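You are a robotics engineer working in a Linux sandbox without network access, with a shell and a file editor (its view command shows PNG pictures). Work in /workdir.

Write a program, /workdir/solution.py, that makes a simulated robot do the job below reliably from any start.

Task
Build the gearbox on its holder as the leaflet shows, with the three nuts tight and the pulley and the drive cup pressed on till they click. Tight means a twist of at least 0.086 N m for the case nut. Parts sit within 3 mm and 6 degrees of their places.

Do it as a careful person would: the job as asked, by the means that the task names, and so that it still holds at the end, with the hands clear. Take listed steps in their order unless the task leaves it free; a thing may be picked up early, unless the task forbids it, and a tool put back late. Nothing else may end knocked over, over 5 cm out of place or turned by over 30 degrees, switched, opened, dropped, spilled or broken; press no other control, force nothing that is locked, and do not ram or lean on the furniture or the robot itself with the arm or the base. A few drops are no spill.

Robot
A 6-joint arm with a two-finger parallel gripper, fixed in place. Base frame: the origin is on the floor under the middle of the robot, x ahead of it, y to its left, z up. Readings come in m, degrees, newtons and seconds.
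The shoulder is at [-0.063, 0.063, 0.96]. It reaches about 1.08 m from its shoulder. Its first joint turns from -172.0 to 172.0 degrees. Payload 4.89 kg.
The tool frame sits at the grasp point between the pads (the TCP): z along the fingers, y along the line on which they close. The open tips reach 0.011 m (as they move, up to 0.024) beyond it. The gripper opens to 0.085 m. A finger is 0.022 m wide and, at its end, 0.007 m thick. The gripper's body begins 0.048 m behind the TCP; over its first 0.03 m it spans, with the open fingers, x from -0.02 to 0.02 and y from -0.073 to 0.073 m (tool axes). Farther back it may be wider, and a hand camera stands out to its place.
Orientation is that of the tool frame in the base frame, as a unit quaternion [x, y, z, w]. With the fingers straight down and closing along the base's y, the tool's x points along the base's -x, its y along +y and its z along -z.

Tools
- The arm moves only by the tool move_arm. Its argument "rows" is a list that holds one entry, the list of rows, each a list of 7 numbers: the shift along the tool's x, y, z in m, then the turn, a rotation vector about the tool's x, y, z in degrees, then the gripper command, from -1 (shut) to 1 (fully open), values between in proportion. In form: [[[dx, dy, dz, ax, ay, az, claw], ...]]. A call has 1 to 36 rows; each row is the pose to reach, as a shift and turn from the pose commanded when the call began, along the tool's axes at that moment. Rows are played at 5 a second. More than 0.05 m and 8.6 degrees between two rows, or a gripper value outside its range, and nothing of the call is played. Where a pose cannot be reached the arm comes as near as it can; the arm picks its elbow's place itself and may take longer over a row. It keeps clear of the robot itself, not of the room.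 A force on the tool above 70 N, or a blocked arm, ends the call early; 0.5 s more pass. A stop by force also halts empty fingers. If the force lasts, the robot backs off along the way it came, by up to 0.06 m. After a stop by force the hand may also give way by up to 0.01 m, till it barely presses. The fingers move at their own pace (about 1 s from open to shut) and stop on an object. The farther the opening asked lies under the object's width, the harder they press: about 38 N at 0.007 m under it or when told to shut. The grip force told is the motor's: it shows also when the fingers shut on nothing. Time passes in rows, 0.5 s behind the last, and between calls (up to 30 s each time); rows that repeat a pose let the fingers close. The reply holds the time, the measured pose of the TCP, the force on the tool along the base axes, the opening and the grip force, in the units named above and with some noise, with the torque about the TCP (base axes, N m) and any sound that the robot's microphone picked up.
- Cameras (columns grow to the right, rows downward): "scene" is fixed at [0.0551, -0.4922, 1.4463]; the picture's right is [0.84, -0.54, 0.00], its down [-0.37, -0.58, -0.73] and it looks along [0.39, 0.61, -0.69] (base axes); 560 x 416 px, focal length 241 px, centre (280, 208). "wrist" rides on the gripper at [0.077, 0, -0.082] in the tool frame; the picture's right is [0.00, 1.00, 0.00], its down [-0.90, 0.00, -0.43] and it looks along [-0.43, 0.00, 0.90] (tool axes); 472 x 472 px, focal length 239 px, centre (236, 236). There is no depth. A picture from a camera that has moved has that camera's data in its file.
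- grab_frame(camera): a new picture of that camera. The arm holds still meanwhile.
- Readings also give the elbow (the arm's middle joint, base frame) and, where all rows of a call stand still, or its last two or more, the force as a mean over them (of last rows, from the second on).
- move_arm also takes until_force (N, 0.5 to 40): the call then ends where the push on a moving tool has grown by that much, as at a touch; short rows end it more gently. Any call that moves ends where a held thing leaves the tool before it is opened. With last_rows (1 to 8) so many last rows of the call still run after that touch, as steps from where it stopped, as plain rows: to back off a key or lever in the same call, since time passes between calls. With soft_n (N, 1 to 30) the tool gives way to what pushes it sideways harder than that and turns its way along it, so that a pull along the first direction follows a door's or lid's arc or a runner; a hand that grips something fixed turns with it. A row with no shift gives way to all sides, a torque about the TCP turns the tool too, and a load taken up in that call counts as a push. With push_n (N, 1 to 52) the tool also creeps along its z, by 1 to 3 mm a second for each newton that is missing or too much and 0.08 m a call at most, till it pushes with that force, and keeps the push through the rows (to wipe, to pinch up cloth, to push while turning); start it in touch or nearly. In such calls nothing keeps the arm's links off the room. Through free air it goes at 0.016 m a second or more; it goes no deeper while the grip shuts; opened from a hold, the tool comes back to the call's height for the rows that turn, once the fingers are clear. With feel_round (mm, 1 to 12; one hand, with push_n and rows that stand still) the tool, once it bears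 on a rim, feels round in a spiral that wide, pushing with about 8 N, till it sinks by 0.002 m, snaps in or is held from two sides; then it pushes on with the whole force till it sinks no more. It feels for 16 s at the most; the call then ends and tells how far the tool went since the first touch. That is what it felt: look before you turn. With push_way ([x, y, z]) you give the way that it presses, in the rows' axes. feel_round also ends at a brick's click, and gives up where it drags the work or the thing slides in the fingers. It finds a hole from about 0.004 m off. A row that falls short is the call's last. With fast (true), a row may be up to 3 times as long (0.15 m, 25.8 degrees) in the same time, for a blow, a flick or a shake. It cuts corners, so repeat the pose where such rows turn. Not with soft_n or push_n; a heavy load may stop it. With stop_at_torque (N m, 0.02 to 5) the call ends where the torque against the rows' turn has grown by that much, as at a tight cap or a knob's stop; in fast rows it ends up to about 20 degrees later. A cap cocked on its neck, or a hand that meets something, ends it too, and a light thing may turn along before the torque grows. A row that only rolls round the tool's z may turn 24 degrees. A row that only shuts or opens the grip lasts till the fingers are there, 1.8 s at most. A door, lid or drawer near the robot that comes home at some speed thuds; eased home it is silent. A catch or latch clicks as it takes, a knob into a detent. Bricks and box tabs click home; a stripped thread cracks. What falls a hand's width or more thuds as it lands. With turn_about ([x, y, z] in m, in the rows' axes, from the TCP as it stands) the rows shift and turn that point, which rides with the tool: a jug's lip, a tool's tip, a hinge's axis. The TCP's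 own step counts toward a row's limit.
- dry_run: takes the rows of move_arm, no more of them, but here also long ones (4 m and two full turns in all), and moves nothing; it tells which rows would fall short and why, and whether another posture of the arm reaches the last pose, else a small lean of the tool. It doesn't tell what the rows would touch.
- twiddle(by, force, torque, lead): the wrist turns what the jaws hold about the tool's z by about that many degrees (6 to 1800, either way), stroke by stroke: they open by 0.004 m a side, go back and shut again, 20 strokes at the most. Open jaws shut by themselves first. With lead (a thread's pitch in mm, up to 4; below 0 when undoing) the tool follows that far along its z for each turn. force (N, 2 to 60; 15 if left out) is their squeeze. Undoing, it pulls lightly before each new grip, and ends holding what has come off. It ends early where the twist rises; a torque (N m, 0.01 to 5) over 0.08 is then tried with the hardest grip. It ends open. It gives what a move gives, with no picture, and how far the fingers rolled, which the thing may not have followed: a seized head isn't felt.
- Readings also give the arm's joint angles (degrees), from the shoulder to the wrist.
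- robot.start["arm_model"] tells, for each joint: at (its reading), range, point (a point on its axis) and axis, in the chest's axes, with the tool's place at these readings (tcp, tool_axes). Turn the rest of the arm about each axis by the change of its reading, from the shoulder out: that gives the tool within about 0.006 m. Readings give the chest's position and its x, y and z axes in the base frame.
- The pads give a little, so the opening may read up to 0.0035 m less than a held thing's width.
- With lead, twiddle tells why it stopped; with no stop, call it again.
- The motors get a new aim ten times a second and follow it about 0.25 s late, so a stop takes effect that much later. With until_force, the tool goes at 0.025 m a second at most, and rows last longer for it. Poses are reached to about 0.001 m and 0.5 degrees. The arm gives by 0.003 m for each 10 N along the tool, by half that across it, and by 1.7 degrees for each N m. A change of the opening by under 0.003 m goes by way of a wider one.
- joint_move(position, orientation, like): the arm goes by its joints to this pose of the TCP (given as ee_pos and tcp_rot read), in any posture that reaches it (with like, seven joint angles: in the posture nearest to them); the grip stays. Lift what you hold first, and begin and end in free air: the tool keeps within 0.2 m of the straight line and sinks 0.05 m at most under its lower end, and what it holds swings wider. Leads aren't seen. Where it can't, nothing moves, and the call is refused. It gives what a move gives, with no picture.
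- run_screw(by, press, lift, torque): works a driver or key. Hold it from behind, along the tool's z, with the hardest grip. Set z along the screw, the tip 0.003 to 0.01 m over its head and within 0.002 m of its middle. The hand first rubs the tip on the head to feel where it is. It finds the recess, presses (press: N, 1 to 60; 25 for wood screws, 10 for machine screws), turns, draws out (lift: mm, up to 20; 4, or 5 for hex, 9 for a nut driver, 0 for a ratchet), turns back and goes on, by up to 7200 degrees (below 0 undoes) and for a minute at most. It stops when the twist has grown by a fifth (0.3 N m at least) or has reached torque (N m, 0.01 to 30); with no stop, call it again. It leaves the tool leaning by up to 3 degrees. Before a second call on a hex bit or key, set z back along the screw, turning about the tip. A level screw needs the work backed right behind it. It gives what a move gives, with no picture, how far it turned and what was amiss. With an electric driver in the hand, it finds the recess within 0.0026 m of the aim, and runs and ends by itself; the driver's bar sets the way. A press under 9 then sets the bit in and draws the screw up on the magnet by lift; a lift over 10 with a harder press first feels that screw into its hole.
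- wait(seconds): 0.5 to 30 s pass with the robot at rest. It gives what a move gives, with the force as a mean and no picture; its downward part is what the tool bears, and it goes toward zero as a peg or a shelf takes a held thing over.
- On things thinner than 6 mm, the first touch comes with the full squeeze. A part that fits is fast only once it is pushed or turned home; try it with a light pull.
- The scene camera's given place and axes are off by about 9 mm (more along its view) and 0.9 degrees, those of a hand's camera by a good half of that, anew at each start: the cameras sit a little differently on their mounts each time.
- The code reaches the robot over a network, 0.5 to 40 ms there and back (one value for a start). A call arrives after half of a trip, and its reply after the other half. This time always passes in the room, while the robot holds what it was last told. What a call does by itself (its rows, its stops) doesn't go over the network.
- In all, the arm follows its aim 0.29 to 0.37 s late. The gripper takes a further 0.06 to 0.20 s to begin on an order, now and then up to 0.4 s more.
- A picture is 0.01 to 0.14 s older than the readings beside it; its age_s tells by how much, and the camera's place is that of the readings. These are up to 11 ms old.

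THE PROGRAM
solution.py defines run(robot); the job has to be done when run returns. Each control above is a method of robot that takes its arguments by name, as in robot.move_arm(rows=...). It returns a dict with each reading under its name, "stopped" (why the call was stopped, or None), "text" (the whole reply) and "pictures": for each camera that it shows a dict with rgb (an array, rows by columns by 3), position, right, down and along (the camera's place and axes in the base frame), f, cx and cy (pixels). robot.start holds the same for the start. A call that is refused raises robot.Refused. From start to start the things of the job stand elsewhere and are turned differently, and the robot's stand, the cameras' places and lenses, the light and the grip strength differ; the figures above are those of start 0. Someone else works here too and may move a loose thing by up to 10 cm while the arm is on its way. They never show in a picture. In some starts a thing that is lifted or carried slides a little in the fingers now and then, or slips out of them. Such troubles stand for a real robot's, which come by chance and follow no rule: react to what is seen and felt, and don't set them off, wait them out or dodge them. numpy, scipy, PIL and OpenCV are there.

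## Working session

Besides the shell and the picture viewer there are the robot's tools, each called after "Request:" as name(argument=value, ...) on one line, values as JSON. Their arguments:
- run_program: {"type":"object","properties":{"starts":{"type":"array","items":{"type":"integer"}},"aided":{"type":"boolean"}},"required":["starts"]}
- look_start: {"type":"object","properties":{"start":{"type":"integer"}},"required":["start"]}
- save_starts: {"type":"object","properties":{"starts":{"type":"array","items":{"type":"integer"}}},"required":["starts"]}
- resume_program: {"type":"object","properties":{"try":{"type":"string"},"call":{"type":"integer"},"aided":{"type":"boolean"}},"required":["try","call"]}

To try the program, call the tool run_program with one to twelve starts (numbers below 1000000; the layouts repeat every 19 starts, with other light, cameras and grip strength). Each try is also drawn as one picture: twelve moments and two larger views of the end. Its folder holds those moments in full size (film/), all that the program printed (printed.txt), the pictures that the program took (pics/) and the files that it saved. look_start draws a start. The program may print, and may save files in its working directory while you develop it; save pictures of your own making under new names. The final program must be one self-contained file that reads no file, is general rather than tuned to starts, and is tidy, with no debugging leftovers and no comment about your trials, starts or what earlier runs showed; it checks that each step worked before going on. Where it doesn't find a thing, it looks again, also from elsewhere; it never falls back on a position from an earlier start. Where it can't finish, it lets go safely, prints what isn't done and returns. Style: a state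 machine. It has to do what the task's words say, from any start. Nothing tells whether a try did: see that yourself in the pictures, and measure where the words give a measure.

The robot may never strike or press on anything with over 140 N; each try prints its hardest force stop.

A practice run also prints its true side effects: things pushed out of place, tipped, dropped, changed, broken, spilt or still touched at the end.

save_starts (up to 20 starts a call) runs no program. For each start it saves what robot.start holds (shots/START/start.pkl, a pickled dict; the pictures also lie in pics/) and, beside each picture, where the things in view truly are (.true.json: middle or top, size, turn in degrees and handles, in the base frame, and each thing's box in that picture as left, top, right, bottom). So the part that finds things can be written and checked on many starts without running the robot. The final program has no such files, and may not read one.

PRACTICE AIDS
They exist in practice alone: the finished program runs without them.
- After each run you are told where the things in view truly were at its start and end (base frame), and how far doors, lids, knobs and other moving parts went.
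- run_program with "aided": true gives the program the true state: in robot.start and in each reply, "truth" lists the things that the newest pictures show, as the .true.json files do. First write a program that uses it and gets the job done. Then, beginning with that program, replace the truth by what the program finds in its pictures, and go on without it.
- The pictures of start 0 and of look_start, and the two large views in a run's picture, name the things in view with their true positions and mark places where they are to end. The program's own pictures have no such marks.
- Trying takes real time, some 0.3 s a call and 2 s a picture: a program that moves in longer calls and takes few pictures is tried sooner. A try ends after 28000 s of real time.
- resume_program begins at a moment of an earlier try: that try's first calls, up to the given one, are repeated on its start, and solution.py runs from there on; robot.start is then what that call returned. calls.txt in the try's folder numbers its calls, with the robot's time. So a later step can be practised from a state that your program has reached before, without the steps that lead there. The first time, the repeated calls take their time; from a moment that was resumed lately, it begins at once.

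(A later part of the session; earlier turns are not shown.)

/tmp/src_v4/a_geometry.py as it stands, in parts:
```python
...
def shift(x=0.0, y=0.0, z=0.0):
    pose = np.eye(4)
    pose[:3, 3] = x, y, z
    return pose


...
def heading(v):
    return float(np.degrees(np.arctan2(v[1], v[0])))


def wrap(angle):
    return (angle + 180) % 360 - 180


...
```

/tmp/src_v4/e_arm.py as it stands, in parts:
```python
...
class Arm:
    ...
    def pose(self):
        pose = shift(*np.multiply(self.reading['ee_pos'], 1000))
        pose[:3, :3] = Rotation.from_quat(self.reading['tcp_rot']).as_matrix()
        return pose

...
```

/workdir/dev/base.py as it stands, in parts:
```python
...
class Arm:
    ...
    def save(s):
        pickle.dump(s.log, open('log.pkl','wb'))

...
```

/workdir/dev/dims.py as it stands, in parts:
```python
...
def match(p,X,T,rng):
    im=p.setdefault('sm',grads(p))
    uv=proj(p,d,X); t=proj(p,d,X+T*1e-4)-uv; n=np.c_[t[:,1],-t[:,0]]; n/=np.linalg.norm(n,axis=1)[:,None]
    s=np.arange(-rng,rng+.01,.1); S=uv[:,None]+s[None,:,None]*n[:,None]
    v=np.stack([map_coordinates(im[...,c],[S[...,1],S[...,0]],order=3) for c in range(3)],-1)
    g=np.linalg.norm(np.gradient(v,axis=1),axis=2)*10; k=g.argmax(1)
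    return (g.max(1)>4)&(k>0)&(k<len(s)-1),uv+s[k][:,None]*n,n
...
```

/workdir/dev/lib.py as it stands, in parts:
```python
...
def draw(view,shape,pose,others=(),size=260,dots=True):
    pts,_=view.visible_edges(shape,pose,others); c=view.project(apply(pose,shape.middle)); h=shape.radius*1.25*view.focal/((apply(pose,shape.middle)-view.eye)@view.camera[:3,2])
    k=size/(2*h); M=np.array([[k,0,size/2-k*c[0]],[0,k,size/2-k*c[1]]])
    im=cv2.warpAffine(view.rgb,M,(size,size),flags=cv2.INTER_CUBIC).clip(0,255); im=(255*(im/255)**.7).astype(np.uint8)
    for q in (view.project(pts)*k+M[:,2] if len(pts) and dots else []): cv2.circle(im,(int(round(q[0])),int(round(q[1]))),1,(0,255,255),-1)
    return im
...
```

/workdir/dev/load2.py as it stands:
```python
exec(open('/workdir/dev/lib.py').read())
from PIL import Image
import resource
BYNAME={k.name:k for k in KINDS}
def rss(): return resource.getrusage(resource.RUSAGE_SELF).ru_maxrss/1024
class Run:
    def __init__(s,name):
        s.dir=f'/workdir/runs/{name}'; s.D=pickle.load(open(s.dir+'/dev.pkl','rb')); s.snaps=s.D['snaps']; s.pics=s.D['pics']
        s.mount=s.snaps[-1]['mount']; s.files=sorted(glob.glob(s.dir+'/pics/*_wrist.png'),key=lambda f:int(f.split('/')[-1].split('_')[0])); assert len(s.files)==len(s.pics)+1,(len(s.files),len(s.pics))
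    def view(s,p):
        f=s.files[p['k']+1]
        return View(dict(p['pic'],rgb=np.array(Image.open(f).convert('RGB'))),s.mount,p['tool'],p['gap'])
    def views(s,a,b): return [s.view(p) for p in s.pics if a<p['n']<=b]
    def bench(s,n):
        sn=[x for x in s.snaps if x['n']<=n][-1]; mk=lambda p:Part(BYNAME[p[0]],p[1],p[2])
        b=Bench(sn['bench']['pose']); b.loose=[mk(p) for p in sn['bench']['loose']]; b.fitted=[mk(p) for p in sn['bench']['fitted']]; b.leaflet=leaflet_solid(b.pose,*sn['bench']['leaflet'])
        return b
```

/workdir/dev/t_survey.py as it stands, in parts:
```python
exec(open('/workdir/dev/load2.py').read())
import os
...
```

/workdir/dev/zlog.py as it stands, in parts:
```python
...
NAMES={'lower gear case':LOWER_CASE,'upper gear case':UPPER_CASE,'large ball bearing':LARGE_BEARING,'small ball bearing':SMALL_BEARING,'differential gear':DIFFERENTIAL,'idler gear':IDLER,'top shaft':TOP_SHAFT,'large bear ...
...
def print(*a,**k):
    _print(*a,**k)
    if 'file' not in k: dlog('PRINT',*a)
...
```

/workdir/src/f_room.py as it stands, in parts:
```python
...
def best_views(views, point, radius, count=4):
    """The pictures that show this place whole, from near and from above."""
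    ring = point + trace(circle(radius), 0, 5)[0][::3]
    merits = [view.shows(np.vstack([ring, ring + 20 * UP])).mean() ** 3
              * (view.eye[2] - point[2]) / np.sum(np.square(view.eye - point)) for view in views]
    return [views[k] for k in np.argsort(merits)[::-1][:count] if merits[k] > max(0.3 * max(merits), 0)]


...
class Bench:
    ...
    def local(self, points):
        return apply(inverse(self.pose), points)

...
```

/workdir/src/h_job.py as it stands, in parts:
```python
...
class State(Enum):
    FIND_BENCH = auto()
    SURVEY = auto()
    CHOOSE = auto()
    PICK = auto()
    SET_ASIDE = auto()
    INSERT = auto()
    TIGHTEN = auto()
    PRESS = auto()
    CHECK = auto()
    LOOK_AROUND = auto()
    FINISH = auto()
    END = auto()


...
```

Request:
run_program(starts=[152,153,155,156,158,159,160,162,164,165,167,169], aided=true)

```text
start 152: the program ran to its end; ended at 759 s after 295 calls; force stops 0; side effects: none; picture: runs/024_start152/film.png
truly, at the start (base frame, m): lower gear case middle [0.551, 0.576, 0.762], turned -7.0 degrees; upper gear case middle [0.454, 0.082, 0.752], turned 157.0 degrees; large ball bearing middle [0.419, 0.307, 0.743], turned 112.0 degrees; differential gear middle [0.727, 0.533, 0.765], turned 99.0 degrees; large bearing carrier middle [0.504, 0.327, 0.748], turned -11.0 degrees; idler gear middle [0.612, 0.2, 0.758], turned -97.0 degrees; small bearing carrier middle [0.585, 0.032, 0.748], turned -143.0 degrees; small ball bearing middle [0.665, 0.289, 0.745], turned -96.0 degrees; top shaft middle [0.7, 0.33, 0.765], turned 70.0 degrees; small bearing carrier middle [0.485, 0.189, 0.748], turned -20.0 degrees; case nut middle [0.685, 0.233, 0.75], turned 16.0 degrees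; case nut middle [0.745, 0.216, 0.75], turned 55.0 degrees; belt pulley middle [0.592, 0.11, 0.748], turned 20.0 degrees; drive cup middle [0.695, 0.084, 0.755], turned 40.0 degrees; stripped gear middle [0.598, -0.145, 0.759], turned -90.0 degrees; foam wheel middle [0.583, -0.31, 0.826], turned -90.0 degrees
truly, at the end (base frame, m): lower gear case middle [0.629, 0.407, 0.767], turned -44.0 degrees; upper gear case middle [0.454, 0.082, 0.752], turned 157.0 degrees; large ball bearing middle [0.419, 0.307, 0.743], turned 112.0 degrees; differential gear middle [0.727, 0.533, 0.765], turned 99.0 degrees; large bearing carrier middle [0.504, 0.327, 0.748], turned -11.0 degrees; small ball bearing middle [0.586, 0.498, 0.745], turned -140.0 degrees; idler gear middle [0.612, 0.2, 0.758], turned -97.0 degrees; small bearing carrier middle [0.585, 0.032, 0.748], turned -143.0 degrees; small ball bearing middle [0.665, 0.289, 0.745], turned -96.0 degrees; top shaft middle [0.7, 0.33, 0.765], turned 70.0 degrees; small bearing carrier middle [0.485, 0.189, 0.748], turned -20.0 degrees; case nut middle [0.58, 0.447, 0.75], turned 145.0 degrees; belt pulley middle [0.592, 0.11, 0.748], turned 20.0 degrees; drive cup middle [0.695, 0.084, 0.755], turned 40.0 degrees; leaflet middle [0.895, 0.303, 0.873], turned -90.0 degrees
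insert: the lower case slipped out of the fingers
check: the lower case does not sit in its place
check: the lower case does not sit in its place
check: the lower case does not sit in its place
check: the lower case does not sit in its place
Not done: lower case at 0, 0 mm
Not done: small bearing at 56, 0 mm
Not done: small bearing at 33, 0 mm
Not done: large bearing at 0, 0 mm
Not done: top shaft at 56, 0 mm
Not done: idler gear at 33, 0 mm
Not done: differential gear at 0, 0 mm
Not done: upper case at 0, 0 mm

start 153: the program ran to its end; ended at 1118 s after 599 calls; force stops 0; side effects: none; picture: runs/024_start153/film.png
truly, at the start (base frame, m): lower gear case middle [0.497, 0.528, 0.762], turned -5.0 degrees; upper gear case middle [0.6, 0.009, 0.753], turned 171.0 degrees; large ball bearing middle [0.677, 0.2, 0.745], turned 100.0 degrees; differential gear middle [0.661, 0.277, 0.765], turned 98.0 degrees; large bearing carrier middle [0.369, 0.335, 0.746], turned -156.0 degrees; idler gear middle [0.669, 0.118, 0.758], turned 78.0 degrees; small bearing carrier middle [0.734, 0.365, 0.748], turned -23.0 degrees; top shaft middle [0.506, 0.319, 0.765], turned 179.0 degrees; small bearing carrier middle [0.726, 0.265, 0.748], turned 53.0 degrees; case nut middle [0.529, 0.175, 0.75], turned -87.0 degrees; case nut middle [0.722, 0.144, 0.75], turned -153.0 degrees; case nut middle [0.722, 0.306, 0.75], turned 167.0 degrees; belt pulley middle [0.446, 0.29, 0.746], turned 101.0 degrees; drive cup middle [0.607, 0.151, 0.755], turned -105.0 degrees; stripped gear middle [0.598, -0.145, 0.759], turned -90.0 degrees; foam wheel middle [0.583, -0.31, 0.826], turned -90.0 degrees
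truly, at the end (base frame, m): lower gear case middle [0.583, 0.304, 0.77], turned -90.0 degrees; upper gear case middle [0.582, 0.304, 0.771], turned -90.0 degrees; differential gear middle [0.583, 0.337, 0.779], turned 169.0 degrees; large bearing carrier middle [0.369, 0.335, 0.746], turned -156.0 degrees; idler gear middle [0.583, 0.303, 0.772], turned 175.0 degrees; small bearing carrier middle [0.734, 0.365, 0.748], turned -23.0 degrees; top shaft middle [0.583, 0.281, 0.779], turned -52.0 degrees; small bearing carrier middle [0.726, 0.265, 0.748], turned 53.0 degrees; case nut middle [0.529, 0.175, 0.75], turned -87.0 degrees; case nut middle [0.722, 0.144, 0.75], turned -153.0 degrees; case nut middle [0.722, 0.306, 0.75], turned 167.0 degrees; belt pulley middle [0.446, 0.29, 0.746], turned 101.0 degrees; drive cup middle [0.607, 0.151, 0.755], turned -105.0 degrees; leaflet middle [0.898, 0.335, 0.873], turned -89.0 degrees
insert: the lower case slipped out of the fingers
check: the lower case does not sit in its place
insert: the lower case slipped out of the fingers
check: the lower case does not sit in its place
insert: the upper case slipped out of the fingers
insert: the upper case slipped out of the fingers
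check: the upper case does not sit in its place
The gearbox is built.

start 155: the program ran to its end; ended at 1451 s after 672 calls; force stops 0; side effects: none; picture: runs/024_start155/film.png
truly, at the start (base frame, m): lower gear case middle [0.604, 0.583, 0.762], turned 47.0 degrees; upper gear case middle [0.723, 0.235, 0.753], turned 75.0 degrees; large ball bearing middle [0.625, 0.243, 0.745], turned -41.0 degrees; differential gear middle [0.842, 0.647, 0.765], turned 76.0 degrees; large bearing carrier middle [0.836, 0.478, 0.748], turned 158.0 degrees; small ball bearing middle [0.608, 0.385, 0.745], turned -146.0 degrees; idler gear middle [0.831, 0.274, 0.758], turned 139.0 degrees; small bearing carrier middle [0.771, 0.335, 0.748], turned -114.0 degrees; small ball bearing middle [0.7, 0.549, 0.745], turned 161.0 degrees; top shaft middle [0.782, 0.387, 0.765], turned -80.0 degrees; small bearing carrier middle [0.785, 0.116, 0.748], turned 53.0 degrees; case nut middle [0.507, 0.403, 0.748], turned 119.0 degrees; case nut middle [0.854, 0.589, 0.75], turned 15.0 degrees; case nut middle [0.632, 0.194, 0.75], turned 162.0 degrees; belt pulley middle [0.541, 0.346, 0.746], turned -14.0 degrees; drive cup middle [0.807, 0.211, 0.755], turned -139.0 degrees
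truly, at the end (base frame, m): lower gear case middle [0.683, 0.354, 0.77], turned -90.0 degrees; upper gear case middle [0.707, 0.307, 0.771], turned -55.0 degrees; differential gear middle [0.683, 0.386, 0.779], turned -142.0 degrees; large bearing carrier middle [0.836, 0.478, 0.748], turned 158.0 degrees; idler gear middle [0.685, 0.351, 0.773], turned -152.0 degrees; small bearing carrier middle [0.771, 0.335, 0.748], turned -114.0 degrees; top shaft middle [0.683, 0.328, 0.78], turned -16.0 degrees; small bearing carrier middle [0.785, 0.116, 0.748], turned 53.0 degrees; case nut middle [0.507, 0.403, 0.748], turned 119.0 degrees; case nut middle [0.854, 0.589, 0.75], turned 15.0 degrees; case nut middle [0.632, 0.194, 0.75], turned 162.0 degrees; belt pulley middle [0.541, 0.346, 0.746], turned -14.0 degrees; drive cup middle [0.807, 0.211, 0.755], turned -139.0 degrees; leaflet middle [1.0, 0.317, 0.873], turned -89.0 degrees
insert: the lower case slipped out of the fingers
check: the lower case does not sit in its place
insert: the lower case slipped out of the fingers
check: the lower case does not sit in its place
insert: the upper case slipped out of the fingers
check: the upper case does not sit in its place
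check: the upper case does not sit in its place
check: the upper case does not sit in its place
check: the upper case does not sit in its place
Not done: upper case at 0, 0 mm

start 156: the program ran to its end; ended at 1175 s after 616 calls; force stops 0; side effects: none; picture: runs/024_start156/film.png
truly, at the start (base frame, m): lower gear case middle [0.55, 0.32, 0.762], turned 48.0 degrees; upper gear case middle [0.547, 0.017, 0.752], turned 11.0 degrees; large ball bearing middle [0.574, 0.437, 0.745], turned -22.0 degrees; differential gear middle [0.699, 0.391, 0.765], turned 179.0 degrees; large bearing carrier middle [0.77, 0.176, 0.748], turned -9.0 degrees; idler gear middle [0.522, 0.462, 0.756], turned 56.0 degrees; small bearing carrier middle [0.72, -0.016, 0.748], turned -100.0 degrees; top shaft middle [0.63, 0.198, 0.765], turned 77.0 degrees; small bearing carrier middle [0.758, 0.024, 0.748], turned 104.0 degrees; case nut middle [0.841, 0.265, 0.75], turned -17.0 degrees; case nut middle [0.647, -0.097, 0.748], turned 110.0 degrees; belt pulley middle [0.669, 0.089, 0.748], turned -83.0 degrees; drive cup middle [0.658, 0.037, 0.755], turned -56.0 degrees
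truly, at the end (base frame, m): lower gear case middle [0.683, 0.204, 0.77], turned -90.0 degrees; upper gear case middle [0.683, 0.204, 0.771], turned -90.0 degrees; differential gear middle [0.683, 0.235, 0.779], turned -107.0 degrees; large bearing carrier middle [0.77, 0.176, 0.748], turned -9.0 degrees; idler gear middle [0.682, 0.203, 0.772], turned 119.0 degrees; small bearing carrier middle [0.72, -0.016, 0.748], turned -100.0 degrees; top shaft middle [0.682, 0.18, 0.779], turned -41.0 degrees; small bearing carrier middle [0.758, 0.024, 0.748], turned 104.0 degrees; case nut middle [0.802, -0.011, 0.75], turned -140.0 degrees; case nut middle [0.841, 0.265, 0.75], turned -17.0 degrees; case nut middle [0.647, -0.097, 0.748], turned 110.0 degrees; belt pulley middle [0.669, 0.089, 0.748], turned -83.0 degrees; drive cup middle [0.658, 0.037, 0.755], turned -56.0 degrees; leaflet middle [0.989, 0.21, 0.873], turned -90.0 degrees
insert: the lower case slipped out of the fingers
insert: the lower case slipped out of the fingers
check: the lower case does not sit in its place
insert: the upper case slipped out of the fingers
insert: the upper case slipped out of the fingers
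The gearbox is built.

start 158: the program ran to its end; ended at 1463 s after 664 calls; force stops 0; side effects: none; picture: runs/024_start158/film.png
truly, at the start (base frame, m): lower gear case middle [0.458, 0.238, 0.76], turned 11.0 degrees; upper gear case middle [0.686, 0.092, 0.753], turned 147.0 degrees; large ball bearing middle [0.389, 0.424, 0.743], turned -4.0 degrees; differential gear middle [0.571, 0.451, 0.765], turned -177.0 degrees; large bearing carrier middle [0.787, 0.385, 0.748], turned -168.0 degrees; small ball bearing middle [0.728, 0.302, 0.745], turned 33.0 degrees; idler gear middle [0.668, 0.431, 0.758], turned 67.0 degrees; small bearing carrier middle [0.429, 0.066, 0.746], turned -27.0 degrees; small ball bearing middle [0.574, 0.593, 0.745], turned 46.0 degrees; top shaft middle [0.682, 0.499, 0.765], turned 56.0 degrees; small bearing carrier middle [0.564, 0.338, 0.748], turned -33.0 degrees; case nut middle [0.773, 0.229, 0.75], turned 17.0 degrees; case nut middle [0.58, 0.516, 0.75], turned -31.0 degrees; case nut middle [0.811, 0.465, 0.75], turned 68.0 degrees; belt pulley middle [0.491, 0.392, 0.746], turned 15.0 degrees; drive cup middle [0.625, 0.196, 0.755], turned -66.0 degrees
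truly, at the end (base frame, m): lower gear case middle [0.633, 0.304, 0.77], turned -90.0 degrees; upper gear case middle [0.631, 0.255, 0.77], turned -132.0 degrees; differential gear middle [0.633, 0.336, 0.779], turned -120.0 degrees; large bearing carrier middle [0.787, 0.385, 0.748], turned -168.0 degrees; idler gear middle [0.633, 0.303, 0.772], turned 42.0 degrees; small bearing carrier middle [0.429, 0.066, 0.746], turned -27.0 degrees; top shaft middle [0.652, 0.278, 0.776], turned 100.0 degrees; small bearing carrier middle [0.564, 0.338, 0.748], turned -33.0 degrees; case nut middle [0.773, 0.229, 0.75], turned 17.0 degrees; case nut middle [0.58, 0.516, 0.75], turned -31.0 degrees; case nut middle [0.811, 0.465, 0.75], turned 68.0 degrees; belt pulley middle [0.491, 0.392, 0.746], turned 15.0 degrees; drive cup middle [0.625, 0.196, 0.755], turned -66.0 degrees; leaflet middle [0.944, 0.288, 0.873], turned -89.0 degrees
insert: the lower case slipped out of the fingers
insert: the lower case slipped out of the fingers
pick: the idler gear is not where it was
insert: the upper case slipped out of the fingers
check: the upper case does not sit in its place
check: the upper case does not sit in its place
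insert: the upper case slipped out of the fingers
check: the upper case does not sit in its place
check: the upper case does not sit in its place
Not done: upper case at 0, 0 mm

start 159: the program ran to its end; ended at 761 s after 306 calls; force stops 0; side effects: none; picture: runs/024_start159/film.png
truly, at the start (base frame, m): lower gear case middle [0.556, -0.471, 0.763], turned -136.0 degrees; upper gear case middle [0.214, -0.948, 0.753], turned -143.0 degrees; large ball bearing middle [0.228, -0.741, 0.745], turned -55.0 degrees; differential gear middle [0.442, -0.734, 0.765], turned 153.0 degrees; large bearing carrier middle [0.372, -0.573, 0.748], turned 14.0 degrees; small ball bearing middle [0.302, -0.65, 0.745], turned 24.0 degrees; idler gear middle [0.6, -0.688, 0.758], turned 106.0 degrees; small bearing carrier middle [0.374, -0.783, 0.748], turned 104.0 degrees; small ball bearing middle [0.275, -0.578, 0.743], turned -123.0 degrees; top shaft middle [0.331, -0.601, 0.765], turned 41.0 degrees; small bearing carrier middle [0.209, -0.575, 0.746], turned -114.0 degrees; case nut middle [0.372, -0.411, 0.748], turned -143.0 degrees; case nut middle [0.315, -0.494, 0.748], turned 148.0 degrees; case nut middle [0.446, -0.489, 0.75], turned 56.0 degrees; belt pulley middle [0.339, -0.832, 0.748], turned 172.0 degrees; drive cup middle [0.278, -0.846, 0.755], turned -78.0 degrees
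truly, at the end (base frame, m): lower gear case middle [0.421, -0.698, 0.766], turned -117.0 degrees; upper gear case middle [0.214, -0.948, 0.753], turned -143.0 degrees; large ball bearing middle [0.228, -0.741, 0.745], turned -55.0 degrees; differential gear middle [0.442, -0.734, 0.765], turned 153.0 degrees; large bearing carrier middle [0.372, -0.573, 0.748], turned 14.0 degrees; small ball bearing middle [0.302, -0.65, 0.745], turned 24.0 degrees; idler gear middle [0.6, -0.688, 0.758], turned 106.0 degrees; small bearing carrier middle [0.374, -0.783, 0.748], turned 104.0 degrees; small ball bearing middle [0.275, -0.578, 0.743], turned -123.0 degrees; top shaft middle [0.331, -0.601, 0.765], turned 41.0 degrees; small bearing carrier middle [0.209, -0.575, 0.746], turned -114.0 degrees; case nut middle [0.372, -0.411, 0.748], turned -143.0 degrees; case nut middle [0.315, -0.494, 0.748], turned 148.0 degrees; case nut middle [0.446, -0.489, 0.75], turned 56.0 degrees; belt pulley middle [0.339, -0.832, 0.748], turned 172.0 degrees; drive cup middle [0.278, -0.846, 0.755], turned -78.0 degrees
insert: the lower case slipped out of the fingers
check: the lower case does not sit in its place
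check: the lower case does not sit in its place
check: the lower case does not sit in its place
check: the lower case does not sit in its place
Not done: lower case at 0, 0 mm
Not done: small bearing at 56, 0 mm
Not done: small bearing at 33, 0 mm
Not done: large bearing at 0, 0 mm
Not done: top shaft at 56, 0 mm
Not done: idler gear at 33, 0 mm
Not done: differential gear at 0, 0 mm
Not done: upper case at 0, 0 mm

start 160: the program ran to its end; ended at 1305 s after 613 calls; force stops 0; side effects: none; picture: runs/024_start160/film.png
truly, at the start (base frame, m): lower gear case middle [0.455, 0.259, 0.762], turned 91.0 degrees; upper gear case middle [0.564, 0.099, 0.753], turned 169.0 degrees; large ball bearing middle [0.384, 0.481, 0.743], turned -95.0 degrees; differential gear middle [0.348, 0.367, 0.763], turned 114.0 degrees; large bearing carrier middle [0.604, 0.2, 0.748], turned 72.0 degrees; small ball bearing middle [0.745, 0.449, 0.745], turned -145.0 degrees; idler gear middle [0.534, 0.464, 0.758], turned 34.0 degrees; small bearing carrier middle [0.353, 0.159, 0.746], turned 137.0 degrees; small ball bearing middle [0.506, 0.386, 0.745], turned -46.0 degrees; top shaft middle [0.596, 0.42, 0.765], turned 32.0 degrees; small bearing carrier middle [0.454, 0.434, 0.746], turned -140.0 degrees; case nut middle [0.515, 0.191, 0.75], turned -135.0 degrees; case nut middle [0.657, 0.189, 0.75], turned -14.0 degrees; case nut middle [0.636, 0.531, 0.75], turned 14.0 degrees; belt pulley middle [0.716, 0.294, 0.748], turned 39.0 degrees; drive cup middle [0.711, 0.249, 0.755], turned 138.0 degrees
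truly, at the end (base frame, m): lower gear case middle [0.583, 0.304, 0.77], turned -90.0 degrees; upper gear case middle [0.633, 0.196, 0.761], turned -112.0 degrees; differential gear middle [0.583, 0.336, 0.779], turned 168.0 degrees; large bearing carrier middle [0.604, 0.2, 0.748], turned 72.0 degrees; idler gear middle [0.583, 0.303, 0.772], turned 89.0 degrees; small bearing carrier middle [0.353, 0.159, 0.746], turned 137.0 degrees; top shaft middle [0.583, 0.28, 0.779], turned 99.0 degrees; small bearing carrier middle [0.454, 0.434, 0.746], turned -140.0 degrees; case nut middle [0.515, 0.191, 0.75], turned -135.0 degrees; case nut middle [0.636, 0.531, 0.75], turned 14.0 degrees; belt pulley middle [0.716, 0.294, 0.748], turned 39.0 degrees; leaflet middle [0.889, 0.31, 0.873], turned -90.0 degrees
insert: the lower case slipped out of the fingers
insert: the lower case slipped out of the fingers
pick: the small bearing is not where it was
insert: the upper case slipped out of the fingers
check: the upper case does not sit in its place
check: the upper case does not sit in its place
check: the upper case does not sit in its place
check: the upper case does not sit in its place
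Not done: upper case at 0, 0 mm

start 162: the program ran to its end; ended at 1503 s after 654 calls; force stops 0; side effects: none; picture: runs/024_start162/film.png
truly, at the start (base frame, m): lower gear case middle [0.474, 0.513, 0.762], turned 171.0 degrees; upper gear case middle [0.505, 0.169, 0.753], turned 178.0 degrees; large ball bearing middle [0.655, 0.224, 0.745], turned -125.0 degrees; differential gear middle [0.781, 0.686, 0.765], turned -19.0 degrees; large bearing carrier middle [0.744, 0.347, 0.748], turned 135.0 degrees; idler gear middle [0.458, 0.41, 0.756], turned 42.0 degrees; small bearing carrier middle [0.705, 0.187, 0.748], turned 117.0 degrees; small ball bearing middle [0.602, 0.539, 0.745], turned 56.0 degrees; top shaft middle [0.761, 0.212, 0.765], turned 45.0 degrees; small bearing carrier middle [0.513, 0.417, 0.746], turned 135.0 degrees; case nut middle [0.494, 0.328, 0.748], turned 94.0 degrees; case nut middle [0.797, 0.604, 0.75], turned -140.0 degrees; belt pulley middle [0.723, 0.455, 0.748], turned 156.0 degrees; drive cup middle [0.668, 0.591, 0.755], turned 86.0 degrees
truly, at the end (base frame, m): lower gear case middle [0.633, 0.404, 0.77], turned -90.0 degrees; upper gear case middle [0.505, 0.169, 0.753], turned 178.0 degrees; large ball bearing middle [0.633, 0.436, 0.759], turned -50.0 degrees; differential gear middle [0.781, 0.686, 0.765], turned -19.0 degrees; large bearing carrier middle [0.744, 0.347, 0.748], turned 135.0 degrees; small ball bearing middle [0.633, 0.404, 0.759], turned 15.0 degrees; idler gear middle [0.252, 0.568, 0.754], turned 44.0 degrees; small bearing carrier middle [0.705, 0.187, 0.748], turned 117.0 degrees; top shaft middle [0.633, 0.38, 0.779], turned 135.0 degrees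; small bearing carrier middle [0.513, 0.417, 0.746], turned 135.0 degrees; case nut middle [0.494, 0.328, 0.748], turned 94.0 degrees; case nut middle [0.797, 0.604, 0.75], turned -140.0 degrees; belt pulley middle [0.723, 0.455, 0.748], turned 156.0 degrees; drive cup middle [0.668, 0.591, 0.755], turned 86.0 degrees; leaflet middle [0.943, 0.376, 0.873], turned -90.0 degrees
insert: the lower case slipped out of the fingers
insert: the lower case slipped out of the fingers
check: the lower case does not sit in its place
check: the lower case does not sit in its place
pick: the idler gear is not where it was
check: the idler gear does not sit in its place
check: the idler gear does not sit in its place
check: the idler gear does not sit in its place
check: the idler gear does not sit in its place
Not done: idler gear at 33, 0 mm
Not done: differential gear at 0, 0 mm
Not done: upper case at 0, 0 mm

start 164: the program ran to its end; ended at 658 s after 244 calls; force stops 0; side effects: none; picture: runs/024_start164/film.png
truly, at the start (base frame, m): lower gear case middle [0.543, 0.489, 0.762], turned 141.0 degrees; upper gear case middle [0.391, -0.005, 0.751], turned -36.0 degrees; large ball bearing middle [0.699, 0.506, 0.745], turned 156.0 degrees; differential gear middle [0.751, 0.418, 0.765], turned 106.0 degrees; large bearing carrier middle [0.647, -0.024, 0.748], turned 70.0 degrees; small ball bearing middle [0.403, 0.155, 0.743], turned -64.0 degrees; idler gear middle [0.647, 0.435, 0.758], turned 12.0 degrees; small bearing carrier middle [0.626, -0.101, 0.746], turned -169.0 degrees; small ball bearing middle [0.627, 0.31, 0.745], turned 41.0 degrees; top shaft middle [0.395, 0.369, 0.763], turned -90.0 degrees; small bearing carrier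 middle [0.647, 0.11, 0.748], turned -28.0 degrees; case nut middle [0.727, 0.143, 0.75], turned -143.0 degrees; case nut middle [0.529, 0.082, 0.75], turned -4.0 degrees; case nut middle [0.557, 0.386, 0.75], turned -134.0 degrees; belt pulley middle [0.401, 0.249, 0.746], turned 141.0 degrees; drive cup middle [0.672, 0.238, 0.755], turned -59.0 degrees
truly, at the end (base frame, m): lower gear case middle [0.503, 0.274, 0.762], turned -111.0 degrees; upper gear case middle [0.391, -0.005, 0.751], turned -36.0 degrees; differential gear middle [0.751, 0.418, 0.765], turned 106.0 degrees; large bearing carrier middle [0.647, -0.024, 0.748], turned 70.0 degrees; small ball bearing middle [0.403, 0.155, 0.743], turned -64.0 degrees; small bearing carrier middle [0.626, -0.101, 0.746], turned -169.0 degrees; small ball bearing middle [0.627, 0.31, 0.745], turned 41.0 degrees; top shaft middle [0.358, 0.363, 0.748], turned -78.0 degrees; case nut middle [0.727, 0.143, 0.75], turned -143.0 degrees; case nut middle [0.529, 0.082, 0.75], turned -4.0 degrees; case nut middle [0.557, 0.386, 0.75], turned -134.0 degrees; belt pulley middle [0.401, 0.249, 0.746], turned 141.0 degrees; drive cup middle [0.672, 0.238, 0.755], turned -59.0 degrees; leaflet middle [0.889, 0.201, 0.873], turned -91.0 degrees
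insert: the lower case slipped out of the fingers
check: the lower case does not sit in its place
pick: the lower case is not where it was
insert: the lower case slipped out of the fingers
check: the lower case does not sit in its place
set_aside: the lower case slipped out of the fingers
choose: there is no way to grip the lower case
choose: there is no way to grip the lower case
Not done: lower case at 0, 0 mm
Not done: small bearing at 56, 0 mm
Not done: small bearing at 33, 0 mm
Not done: large bearing at 0, 0 mm
Not done: top shaft at 56, 0 mm
Not done: idler gear at 33, 0 mm
Not done: differential gear at 0, 0 mm
Not done: upper case at 0, 0 mm

start 165: the program ran to its end; ended at 1012 s after 416 calls; force stops 0; side effects: none; picture: runs/024_start165/film.png
truly, at the start (base frame, m): lower gear case middle [0.642, 0.596, 0.762], turned 74.0 degrees; upper gear case middle [0.662, 0.148, 0.753], turned 149.0 degrees; differential gear middle [0.827, 0.591, 0.764], turned -30.0 degrees; large bearing carrier middle [0.768, 0.27, 0.748], turned -64.0 degrees; small ball bearing middle [0.613, 0.435, 0.745], turned 105.0 degrees; idler gear middle [0.652, 0.482, 0.758], turned 34.0 degrees; small bearing carrier middle [0.637, 0.241, 0.748], turned 82.0 degrees; small ball bearing middle [0.841, 0.402, 0.745], turned 155.0 degrees; top shaft middle [0.744, 0.346, 0.765], turned 161.0 degrees; small bearing carrier middle [0.816, 0.192, 0.748], turned 12.0 degrees; case nut middle [0.844, 0.128, 0.75], turned -170.0 degrees; case nut middle [0.775, 0.395, 0.75], turned 168.0 degrees; case nut middle [0.761, 0.208, 0.75], turned 148.0 degrees; belt pulley middle [0.717, 0.239, 0.748], turned -12.0 degrees; drive cup middle [0.514, 0.474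, 0.753], turned -54.0 degrees
truly, at the end (base frame, m): lower gear case middle [0.614, 0.322, 0.766], turned -43.0 degrees; upper gear case middle [0.662, 0.148, 0.753], turned 149.0 degrees; large ball bearing middle [0.842, 0.516, 0.745], turned 58.0 degrees; differential gear middle [0.827, 0.591, 0.764], turned -30.0 degrees; large bearing carrier middle [0.768, 0.27, 0.748], turned -64.0 degrees; small ball bearing middle [0.608, 0.431, 0.745], turned 108.0 degrees; idler gear middle [0.533, 0.419, 0.753], turned 30.0 degrees; small bearing carrier middle [0.637, 0.241, 0.748], turned 82.0 degrees; small ball bearing middle [0.841, 0.402, 0.745], turned 155.0 degrees; top shaft middle [0.744, 0.346, 0.765], turned 161.0 degrees; small bearing carrier middle [0.816, 0.192, 0.748], turned 12.0 degrees; case nut middle [0.844, 0.128, 0.75], turned -170.0 degrees; case nut middle [0.775, 0.395, 0.75], turned 168.0 degrees; case nut middle [0.761, 0.208, 0.75], turned 148.0 degrees; belt pulley middle [0.717, 0.239, 0.748], turned -12.0 degrees; drive cup middle [0.514, 0.474, 0.753], turned -54.0 degrees
insert: the lower case slipped out of the fingers
insert: the lower case slipped out of the fingers
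check: the lower case does not sit in its place
check: the lower case does not sit in its place
check: the lower case does not sit in its place
check: the lower case does not sit in its place
Not done: lower case at 0, 0 mm
Not done: small bearing at 56, 0 mm
Not done: small bearing at 33, 0 mm
Not done: large bearing at 0, 0 mm
Not done: top shaft at 56, 0 mm
Not done: idler gear at 33, 0 mm
Not done: differential gear at 0, 0 mm
Not done: upper case at 0, 0 mm

start 167: the program ran to its end; ended at 745 s after 268 calls; force stops 0; side effects: none; picture: runs/024_start167/film.png
truly, at the start (base frame, m): lower gear case middle [0.617, -0.018, 0.762], turned -160.0 degrees; upper gear case middle [0.865, 0.113, 0.753], turned -136.0 degrees; large ball bearing middle [0.512, 0.191, 0.745], turned 82.0 degrees; differential gear middle [0.723, 0.436, 0.763], turned -157.0 degrees; large bearing carrier middle [0.915, -0.122, 0.748], turned -75.0 degrees; small ball bearing middle [0.538, 0.031, 0.743], turned -36.0 degrees; idler gear middle [0.541, 0.264, 0.758], turned -139.0 degrees; small bearing carrier middle [0.703, 0.176, 0.748], turned 171.0 degrees; small ball bearing middle [0.825, 0.155, 0.745], turned 60.0 degrees; top shaft middle [0.921, -0.033, 0.765], turned 137.0 degrees; small bearing carrier middle [0.941, 0.073, 0.748], turned -84.0 degrees; case nut middle [0.55, 0.326, 0.748], turned 42.0 degrees; case nut middle [0.623, 0.14, 0.75], turned 38.0 degrees; case nut middle [0.728, -0.149, 0.748], turned 69.0 degrees; belt pulley middle [0.812, -0.077, 0.748], turned 94.0 degrees; drive cup middle [0.87, -0.062, 0.755], turned 10.0 degrees
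truly, at the end (base frame, m): lower gear case middle [0.708, 0.02, 0.762], turned -34.0 degrees; upper gear case middle [0.865, 0.113, 0.753], turned -136.0 degrees; differential gear middle [0.723, 0.436, 0.763], turned -157.0 degrees; large bearing carrier middle [0.915, -0.122, 0.748], turned -75.0 degrees; small ball bearing middle [0.538, 0.031, 0.743], turned -36.0 degrees; idler gear middle [0.541, 0.264, 0.758], turned -139.0 degrees; small bearing carrier middle [0.703, 0.176, 0.748], turned 171.0 degrees; small ball bearing middle [0.825, 0.155, 0.745], turned 60.0 degrees; top shaft middle [0.921, -0.033, 0.765], turned 137.0 degrees; case nut middle [0.623, 0.14, 0.75], turned 38.0 degrees; case nut middle [0.728, -0.149, 0.748], turned 69.0 degrees; belt pulley middle [0.812, -0.077, 0.748], turned 94.0 degrees; drive cup middle [0.87, -0.062, 0.755], turned 10.0 degrees; leaflet middle [0.975, 0.282, 0.873], turned -45.0 degrees
insert: the lower case slipped out of the fingers
insert: the lower case slipped out of the fingers
check: the lower case does not sit in its place
choose: there is no way to grip the lower case
choose: there is no way to grip the lower case
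choose: there is no way to grip the lower case
choose: there is no way to grip the lower case
choose: there is no way to grip the lower case
choose: there is no way to grip the lower case
Not done: lower case at 0, 0 mm
Not done: small bearing at 56, 0 mm
Not done: small bearing at 33, 0 mm
Not done: large bearing at 0, 0 mm
Not done: top shaft at 56, 0 mm
Not done: idler gear at 33, 0 mm
Not done: differential gear at 0, 0 mm
Not done: upper case at 0, 0 mm

start 169: the program ran to its end; ended at 1648 s after 768 calls; force stops 0; side effects: none; picture: runs/024_start169/film.png
truly, at the start (base frame, m): lower gear case middle [0.641, 0.514, 0.762], turned -112.0 degrees; upper gear case middle [0.768, 0.121, 0.753], turned -13.0 degrees; large ball bearing middle [0.456, 0.399, 0.743], turned -37.0 degrees; differential gear middle [0.668, 0.632, 0.765], turned -119.0 degrees; large bearing carrier middle [0.72, 0.216, 0.748], turned 27.0 degrees; idler gear middle [0.846, 0.218, 0.758], turned 63.0 degrees; small bearing carrier middle [0.654, 0.008, 0.748], turned 115.0 degrees; small ball bearing middle [0.492, 0.539, 0.743], turned -122.0 degrees; top shaft middle [0.626, 0.238, 0.765], turned 169.0 degrees; small bearing carrier middle [0.767, 0.358, 0.748], turned -8.0 degrees; case nut middle [0.512, 0.199, 0.748], turned -3.0 degrees; case nut middle [0.518, 0.268, 0.748], turned -83.0 degrees; case nut middle [0.683, 0.151, 0.75], turned 173.0 degrees; belt pulley middle [0.864, 0.534, 0.748], turned 121.0 degrees; drive cup middle [0.847, 0.391, 0.755], turned 160.0 degrees; foam wheel middle [0.683, -0.26, 0.826], turned -90.0 degrees
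truly, at the end (base frame, m): lower gear case middle [0.683, 0.354, 0.77], turned -90.0 degrees; upper gear case middle [0.688, 0.31, 0.769], turned -80.0 degrees; differential gear middle [0.682, 0.386, 0.779], turned -73.0 degrees; large bearing carrier middle [0.722, 0.214, 0.748], turned 24.0 degrees; idler gear middle [0.683, 0.353, 0.772], turned 148.0 degrees; small bearing carrier middle [0.654, 0.008, 0.748], turned 115.0 degrees; top shaft middle [0.683, 0.331, 0.779], turned -116.0 degrees; small bearing carrier middle [0.767, 0.358, 0.748], turned -8.0 degrees; case nut middle [0.512, 0.199, 0.748], turned -3.0 degrees; case nut middle [0.518, 0.268, 0.748], turned -83.0 degrees; case nut middle [0.683, 0.151, 0.75], turned 173.0 degrees; belt pulley middle [0.864, 0.534, 0.748], turned 121.0 degrees; drive cup middle [0.847, 0.391, 0.755], turned 160.0 degrees; leaflet middle [0.995, 0.404, 0.873], turned -90.0 degrees
insert: the lower case slipped out of the fingers
check: the lower case does not sit in its place
insert: the lower case slipped out of the fingers
check: the lower case does not sit in its place
insert: the lower case slipped out of the fingers
check: the lower case does not sit in its place
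insert: the upper case slipped out of the fingers
insert: the upper case slipped out of the fingers
check: the upper case does not sit in its place
check: the upper case does not sit in its place
check: the upper case does not sit in its place
check: the upper case does not sit in its place
Not done: upper case at 0, 0 mm
```

```bash
cd /workdir; cat > /tmp/a8.py <<'E'
exec(open('/workdir/dev/load2.py').read())
ims=[]
for s,nm in((152,'lower'),(159,'lower'),(164,'lower'),(165,'lower'),(167,'lower'),(155,'upper'),(158,'upper'),(160,'upper'),(169,'upper')):
    R=Run(f'024_start{s}'); L=[(a,c) for a,c in zip(R.snaps,R.snaps[1:]) if a['state']=='LOOK_AROUND'][-1]
    b=R.bench(L[1]['n']); V=R.views(L[0]['n'],L[1]['n'])
    t=[t for p in R.pics if L[0]['n']<p['n']<=L[1]['n'] for t in p['truth'] if t['name']==nm+' gear case'][-1]
    c=np.multiply(t['centre'],1000); k=NAMES[t['name']]
    print(s,nm,L[0]['n'],L[1]['n'],b.local(c).round(),'tilt',t['tilt'],'yaw',round(wrap(t['yaw']-heading(b.pose[:3,0]))),[(b.local(p.middle).round(),round(p.lean),round(p.likeness,2)) for p in b.loose if p.kind is k])
    for v in best_views(V,c,40,2)[:2]:
        im=draw(v,k.shape,shift(*c)@shift(*-k.shape.middle),size=250,dots=False); cv2.putText(im,str(s),(4,18),0,.6,(255,255,0),2); ims.append(im)
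while len(ims)%6: ims.append(ims[0]*0)
Image.fromarray(np.vstack([np.hstack(ims[i:i+6]) for i in range(0,len(ims),6)])).save('/tmp/a8.png')
E
python /tmp/a8.py; grep -n -A30 "idler gear is not where" runs/024_start162/dev.txt | grep -v CHOOSE | grep "loose\|TRUE" | cut -c1-250 | head
```

```text
152 lower 275 294 [-97.  46.  17.] tilt 99 yaw 46 []
159 lower 286 305 [-44.  58.  16.] tilt 115 yaw 18 []
164 lower 225 243 [-64. -80.  12.] tilt 0 yaw -21 [(array([-65., -79.,  12.]), 1, np.float64(1.1))]
165 lower 396 415 [ 38. -69.  16.] tilt 99 yaw 47 []
167 lower 249 267 [ -4. -68.  12.] tilt 0 yaw 11 [(array([ -4., -68.,  12.]), 1, np.float64(1.06))]
155 upper 652 671 [53. 24. 21.] tilt 18 yaw 35 []
158 upper 644 663 [55. -2. 20.] tilt 27 yaw -42 []
160 upper 593 612 [114.  50.  11.] tilt 163 yaw -22 []
169 upper 748 767 [50.  5. 19.] tilt 17 yaw 10 []
121-    10 loose:  missing ['idler gear']
122-    TRUE [(array([ -57., -246.,    4.]), 37), (array([ -63., -254.,    4.]), 37), (array([ -69., -261.,    4.]), 37), (array([ -74., -269.,    4.]), 37), (array([ -81., -278.,    4.]), 37), (array([ -95., -296.,    4.]), 37), (array([-105., -310.
129-    10 loose:  missing ['idler gear']
130-    TRUE [(array([-158., -381.,    4.]), 37)]
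134-    10 loose:  missing ['idler gear']
135-    TRUE [(array([-158., -381.,    4.]), 37)]
142-    10 loose:  missing ['idler gear']
143-    TRUE [(array([-158., -381.,    4.]), 37)]
147-    10 loose:  missing ['idler gear']
148-    TRUE [(array([-158., -381.,    4.]), 37)]
```

View /tmp/a8.png

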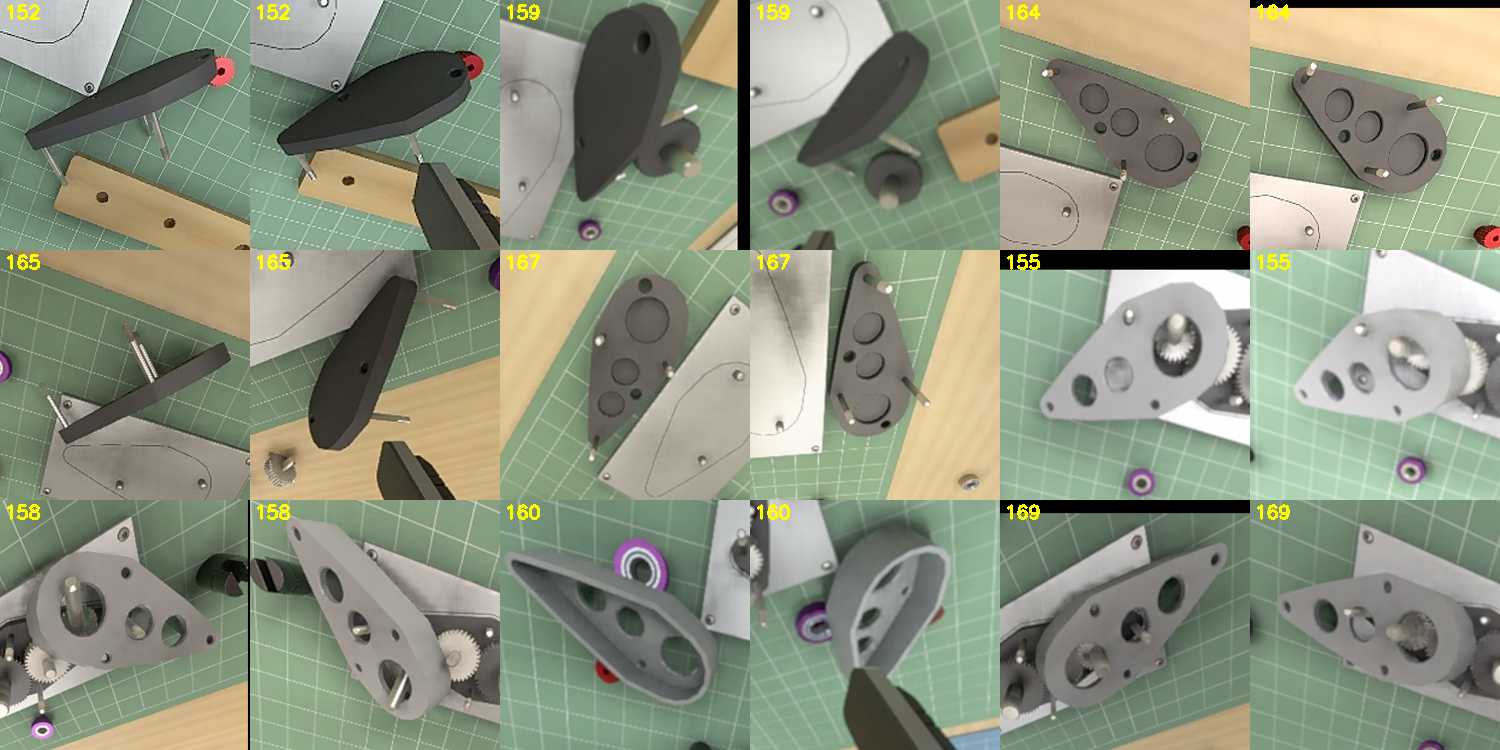

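```bash
cd /workdir; cat > /tmp/a9.py <<'E'
import re,glob,collections,numpy as np
Z=collections.defaultdict(list); out=collections.Counter(); 
for f in sorted(glob.glob('/workdir/runs/0[12]*/dev.txt')):
    run=f.split('/')[-2]; kind=None; drop=False; first=False
    for l in open(f):
        m=re.match(r'#\d+ t=\d+ (\w+) (.*?) at ',l)
        if m: state=m[1]; kind=m[2]; first=state=='INSERT'; 
        if 'DROP' in l: drop=True
        m=re.match(r'\s+held \[(.*?)\].* err \[(.*?)\]',l)
        if m and first:
            first=False; Z[kind].append((float(m[1].split()[2])-float(m[2].split()[2]),run))
        m=re.match(r'PRINT (\w+): the (.*) slipped',l)
        if m:
            if not drop: out[m[2]]+=1; print('slip',run,m[1],m[2])
            drop=False
for k,v in Z.items():
    z=np.array([a for a,_ in v]); med=np.median(z)
    print(k,len(z),'out',out[k],'slides',[(round(a-med,1),r[:3]+r[9:]) for a,r in v if a-med>2])
E
python /tmp/a9.py | cut -c1-330
```

```text
slip 017_start1 insert small bearing
slip 017_start18 insert large bearing
slip 017_start5 insert small carrier
slip 017_start7 insert small carrier
slip 020_start70 set_aside large bearing
slip 021_start88 insert small bearing
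slip 021_start88 insert large bearing
slip 022_start108 set_aside large bearing
slip 022_start111 insert lower case
slip 022_start113 set_aside small bearing
slip 023_start128 insert lower case
slip 023_start128 insert small bearing
slip 023_start151 insert large carrier
slip 024_start164 set_aside lower case
slip 024_start169 insert lower case
lower case 76 out 4 slides []
small bearing 156 out 4 slides []
large bearing 72 out 4 slides []
top shaft 81 out 0 slides [(np.float64(4.0), '0170'), (np.float64(3.2), '0170'), (np.float64(2.5), '01711'), (np.float64(2.9), '01711'), (np.float64(2.6), '01711'), (np.float64(4.1), '01718'), (np.float64(3.2), '0175'), (np.float64(9.8), '02183')]
idler gear 82 out 0 slides [(np.float64(2.7), '01711'), (np.float64(2.2), '01711'), (np.float64(2.6), '0172'), (np.float64(3.0), '0172'), (np.float64(2.7), '0175'), (np.float64(4.3), '02188')]
differential gear 67 out 0 slides [(np.float64(2.3), '0172'), (np.float64(4.4), '024160')]
upper case 56 out 0 slides []
small carrier 99 out 2 slides [(np.float64(3.3), '022108')]
large carrier 49 out 1 slides []
case nut 132 out 0 slides []
drive cup 47 out 0 slides []
belt pulley 44 out 0 slides []
```

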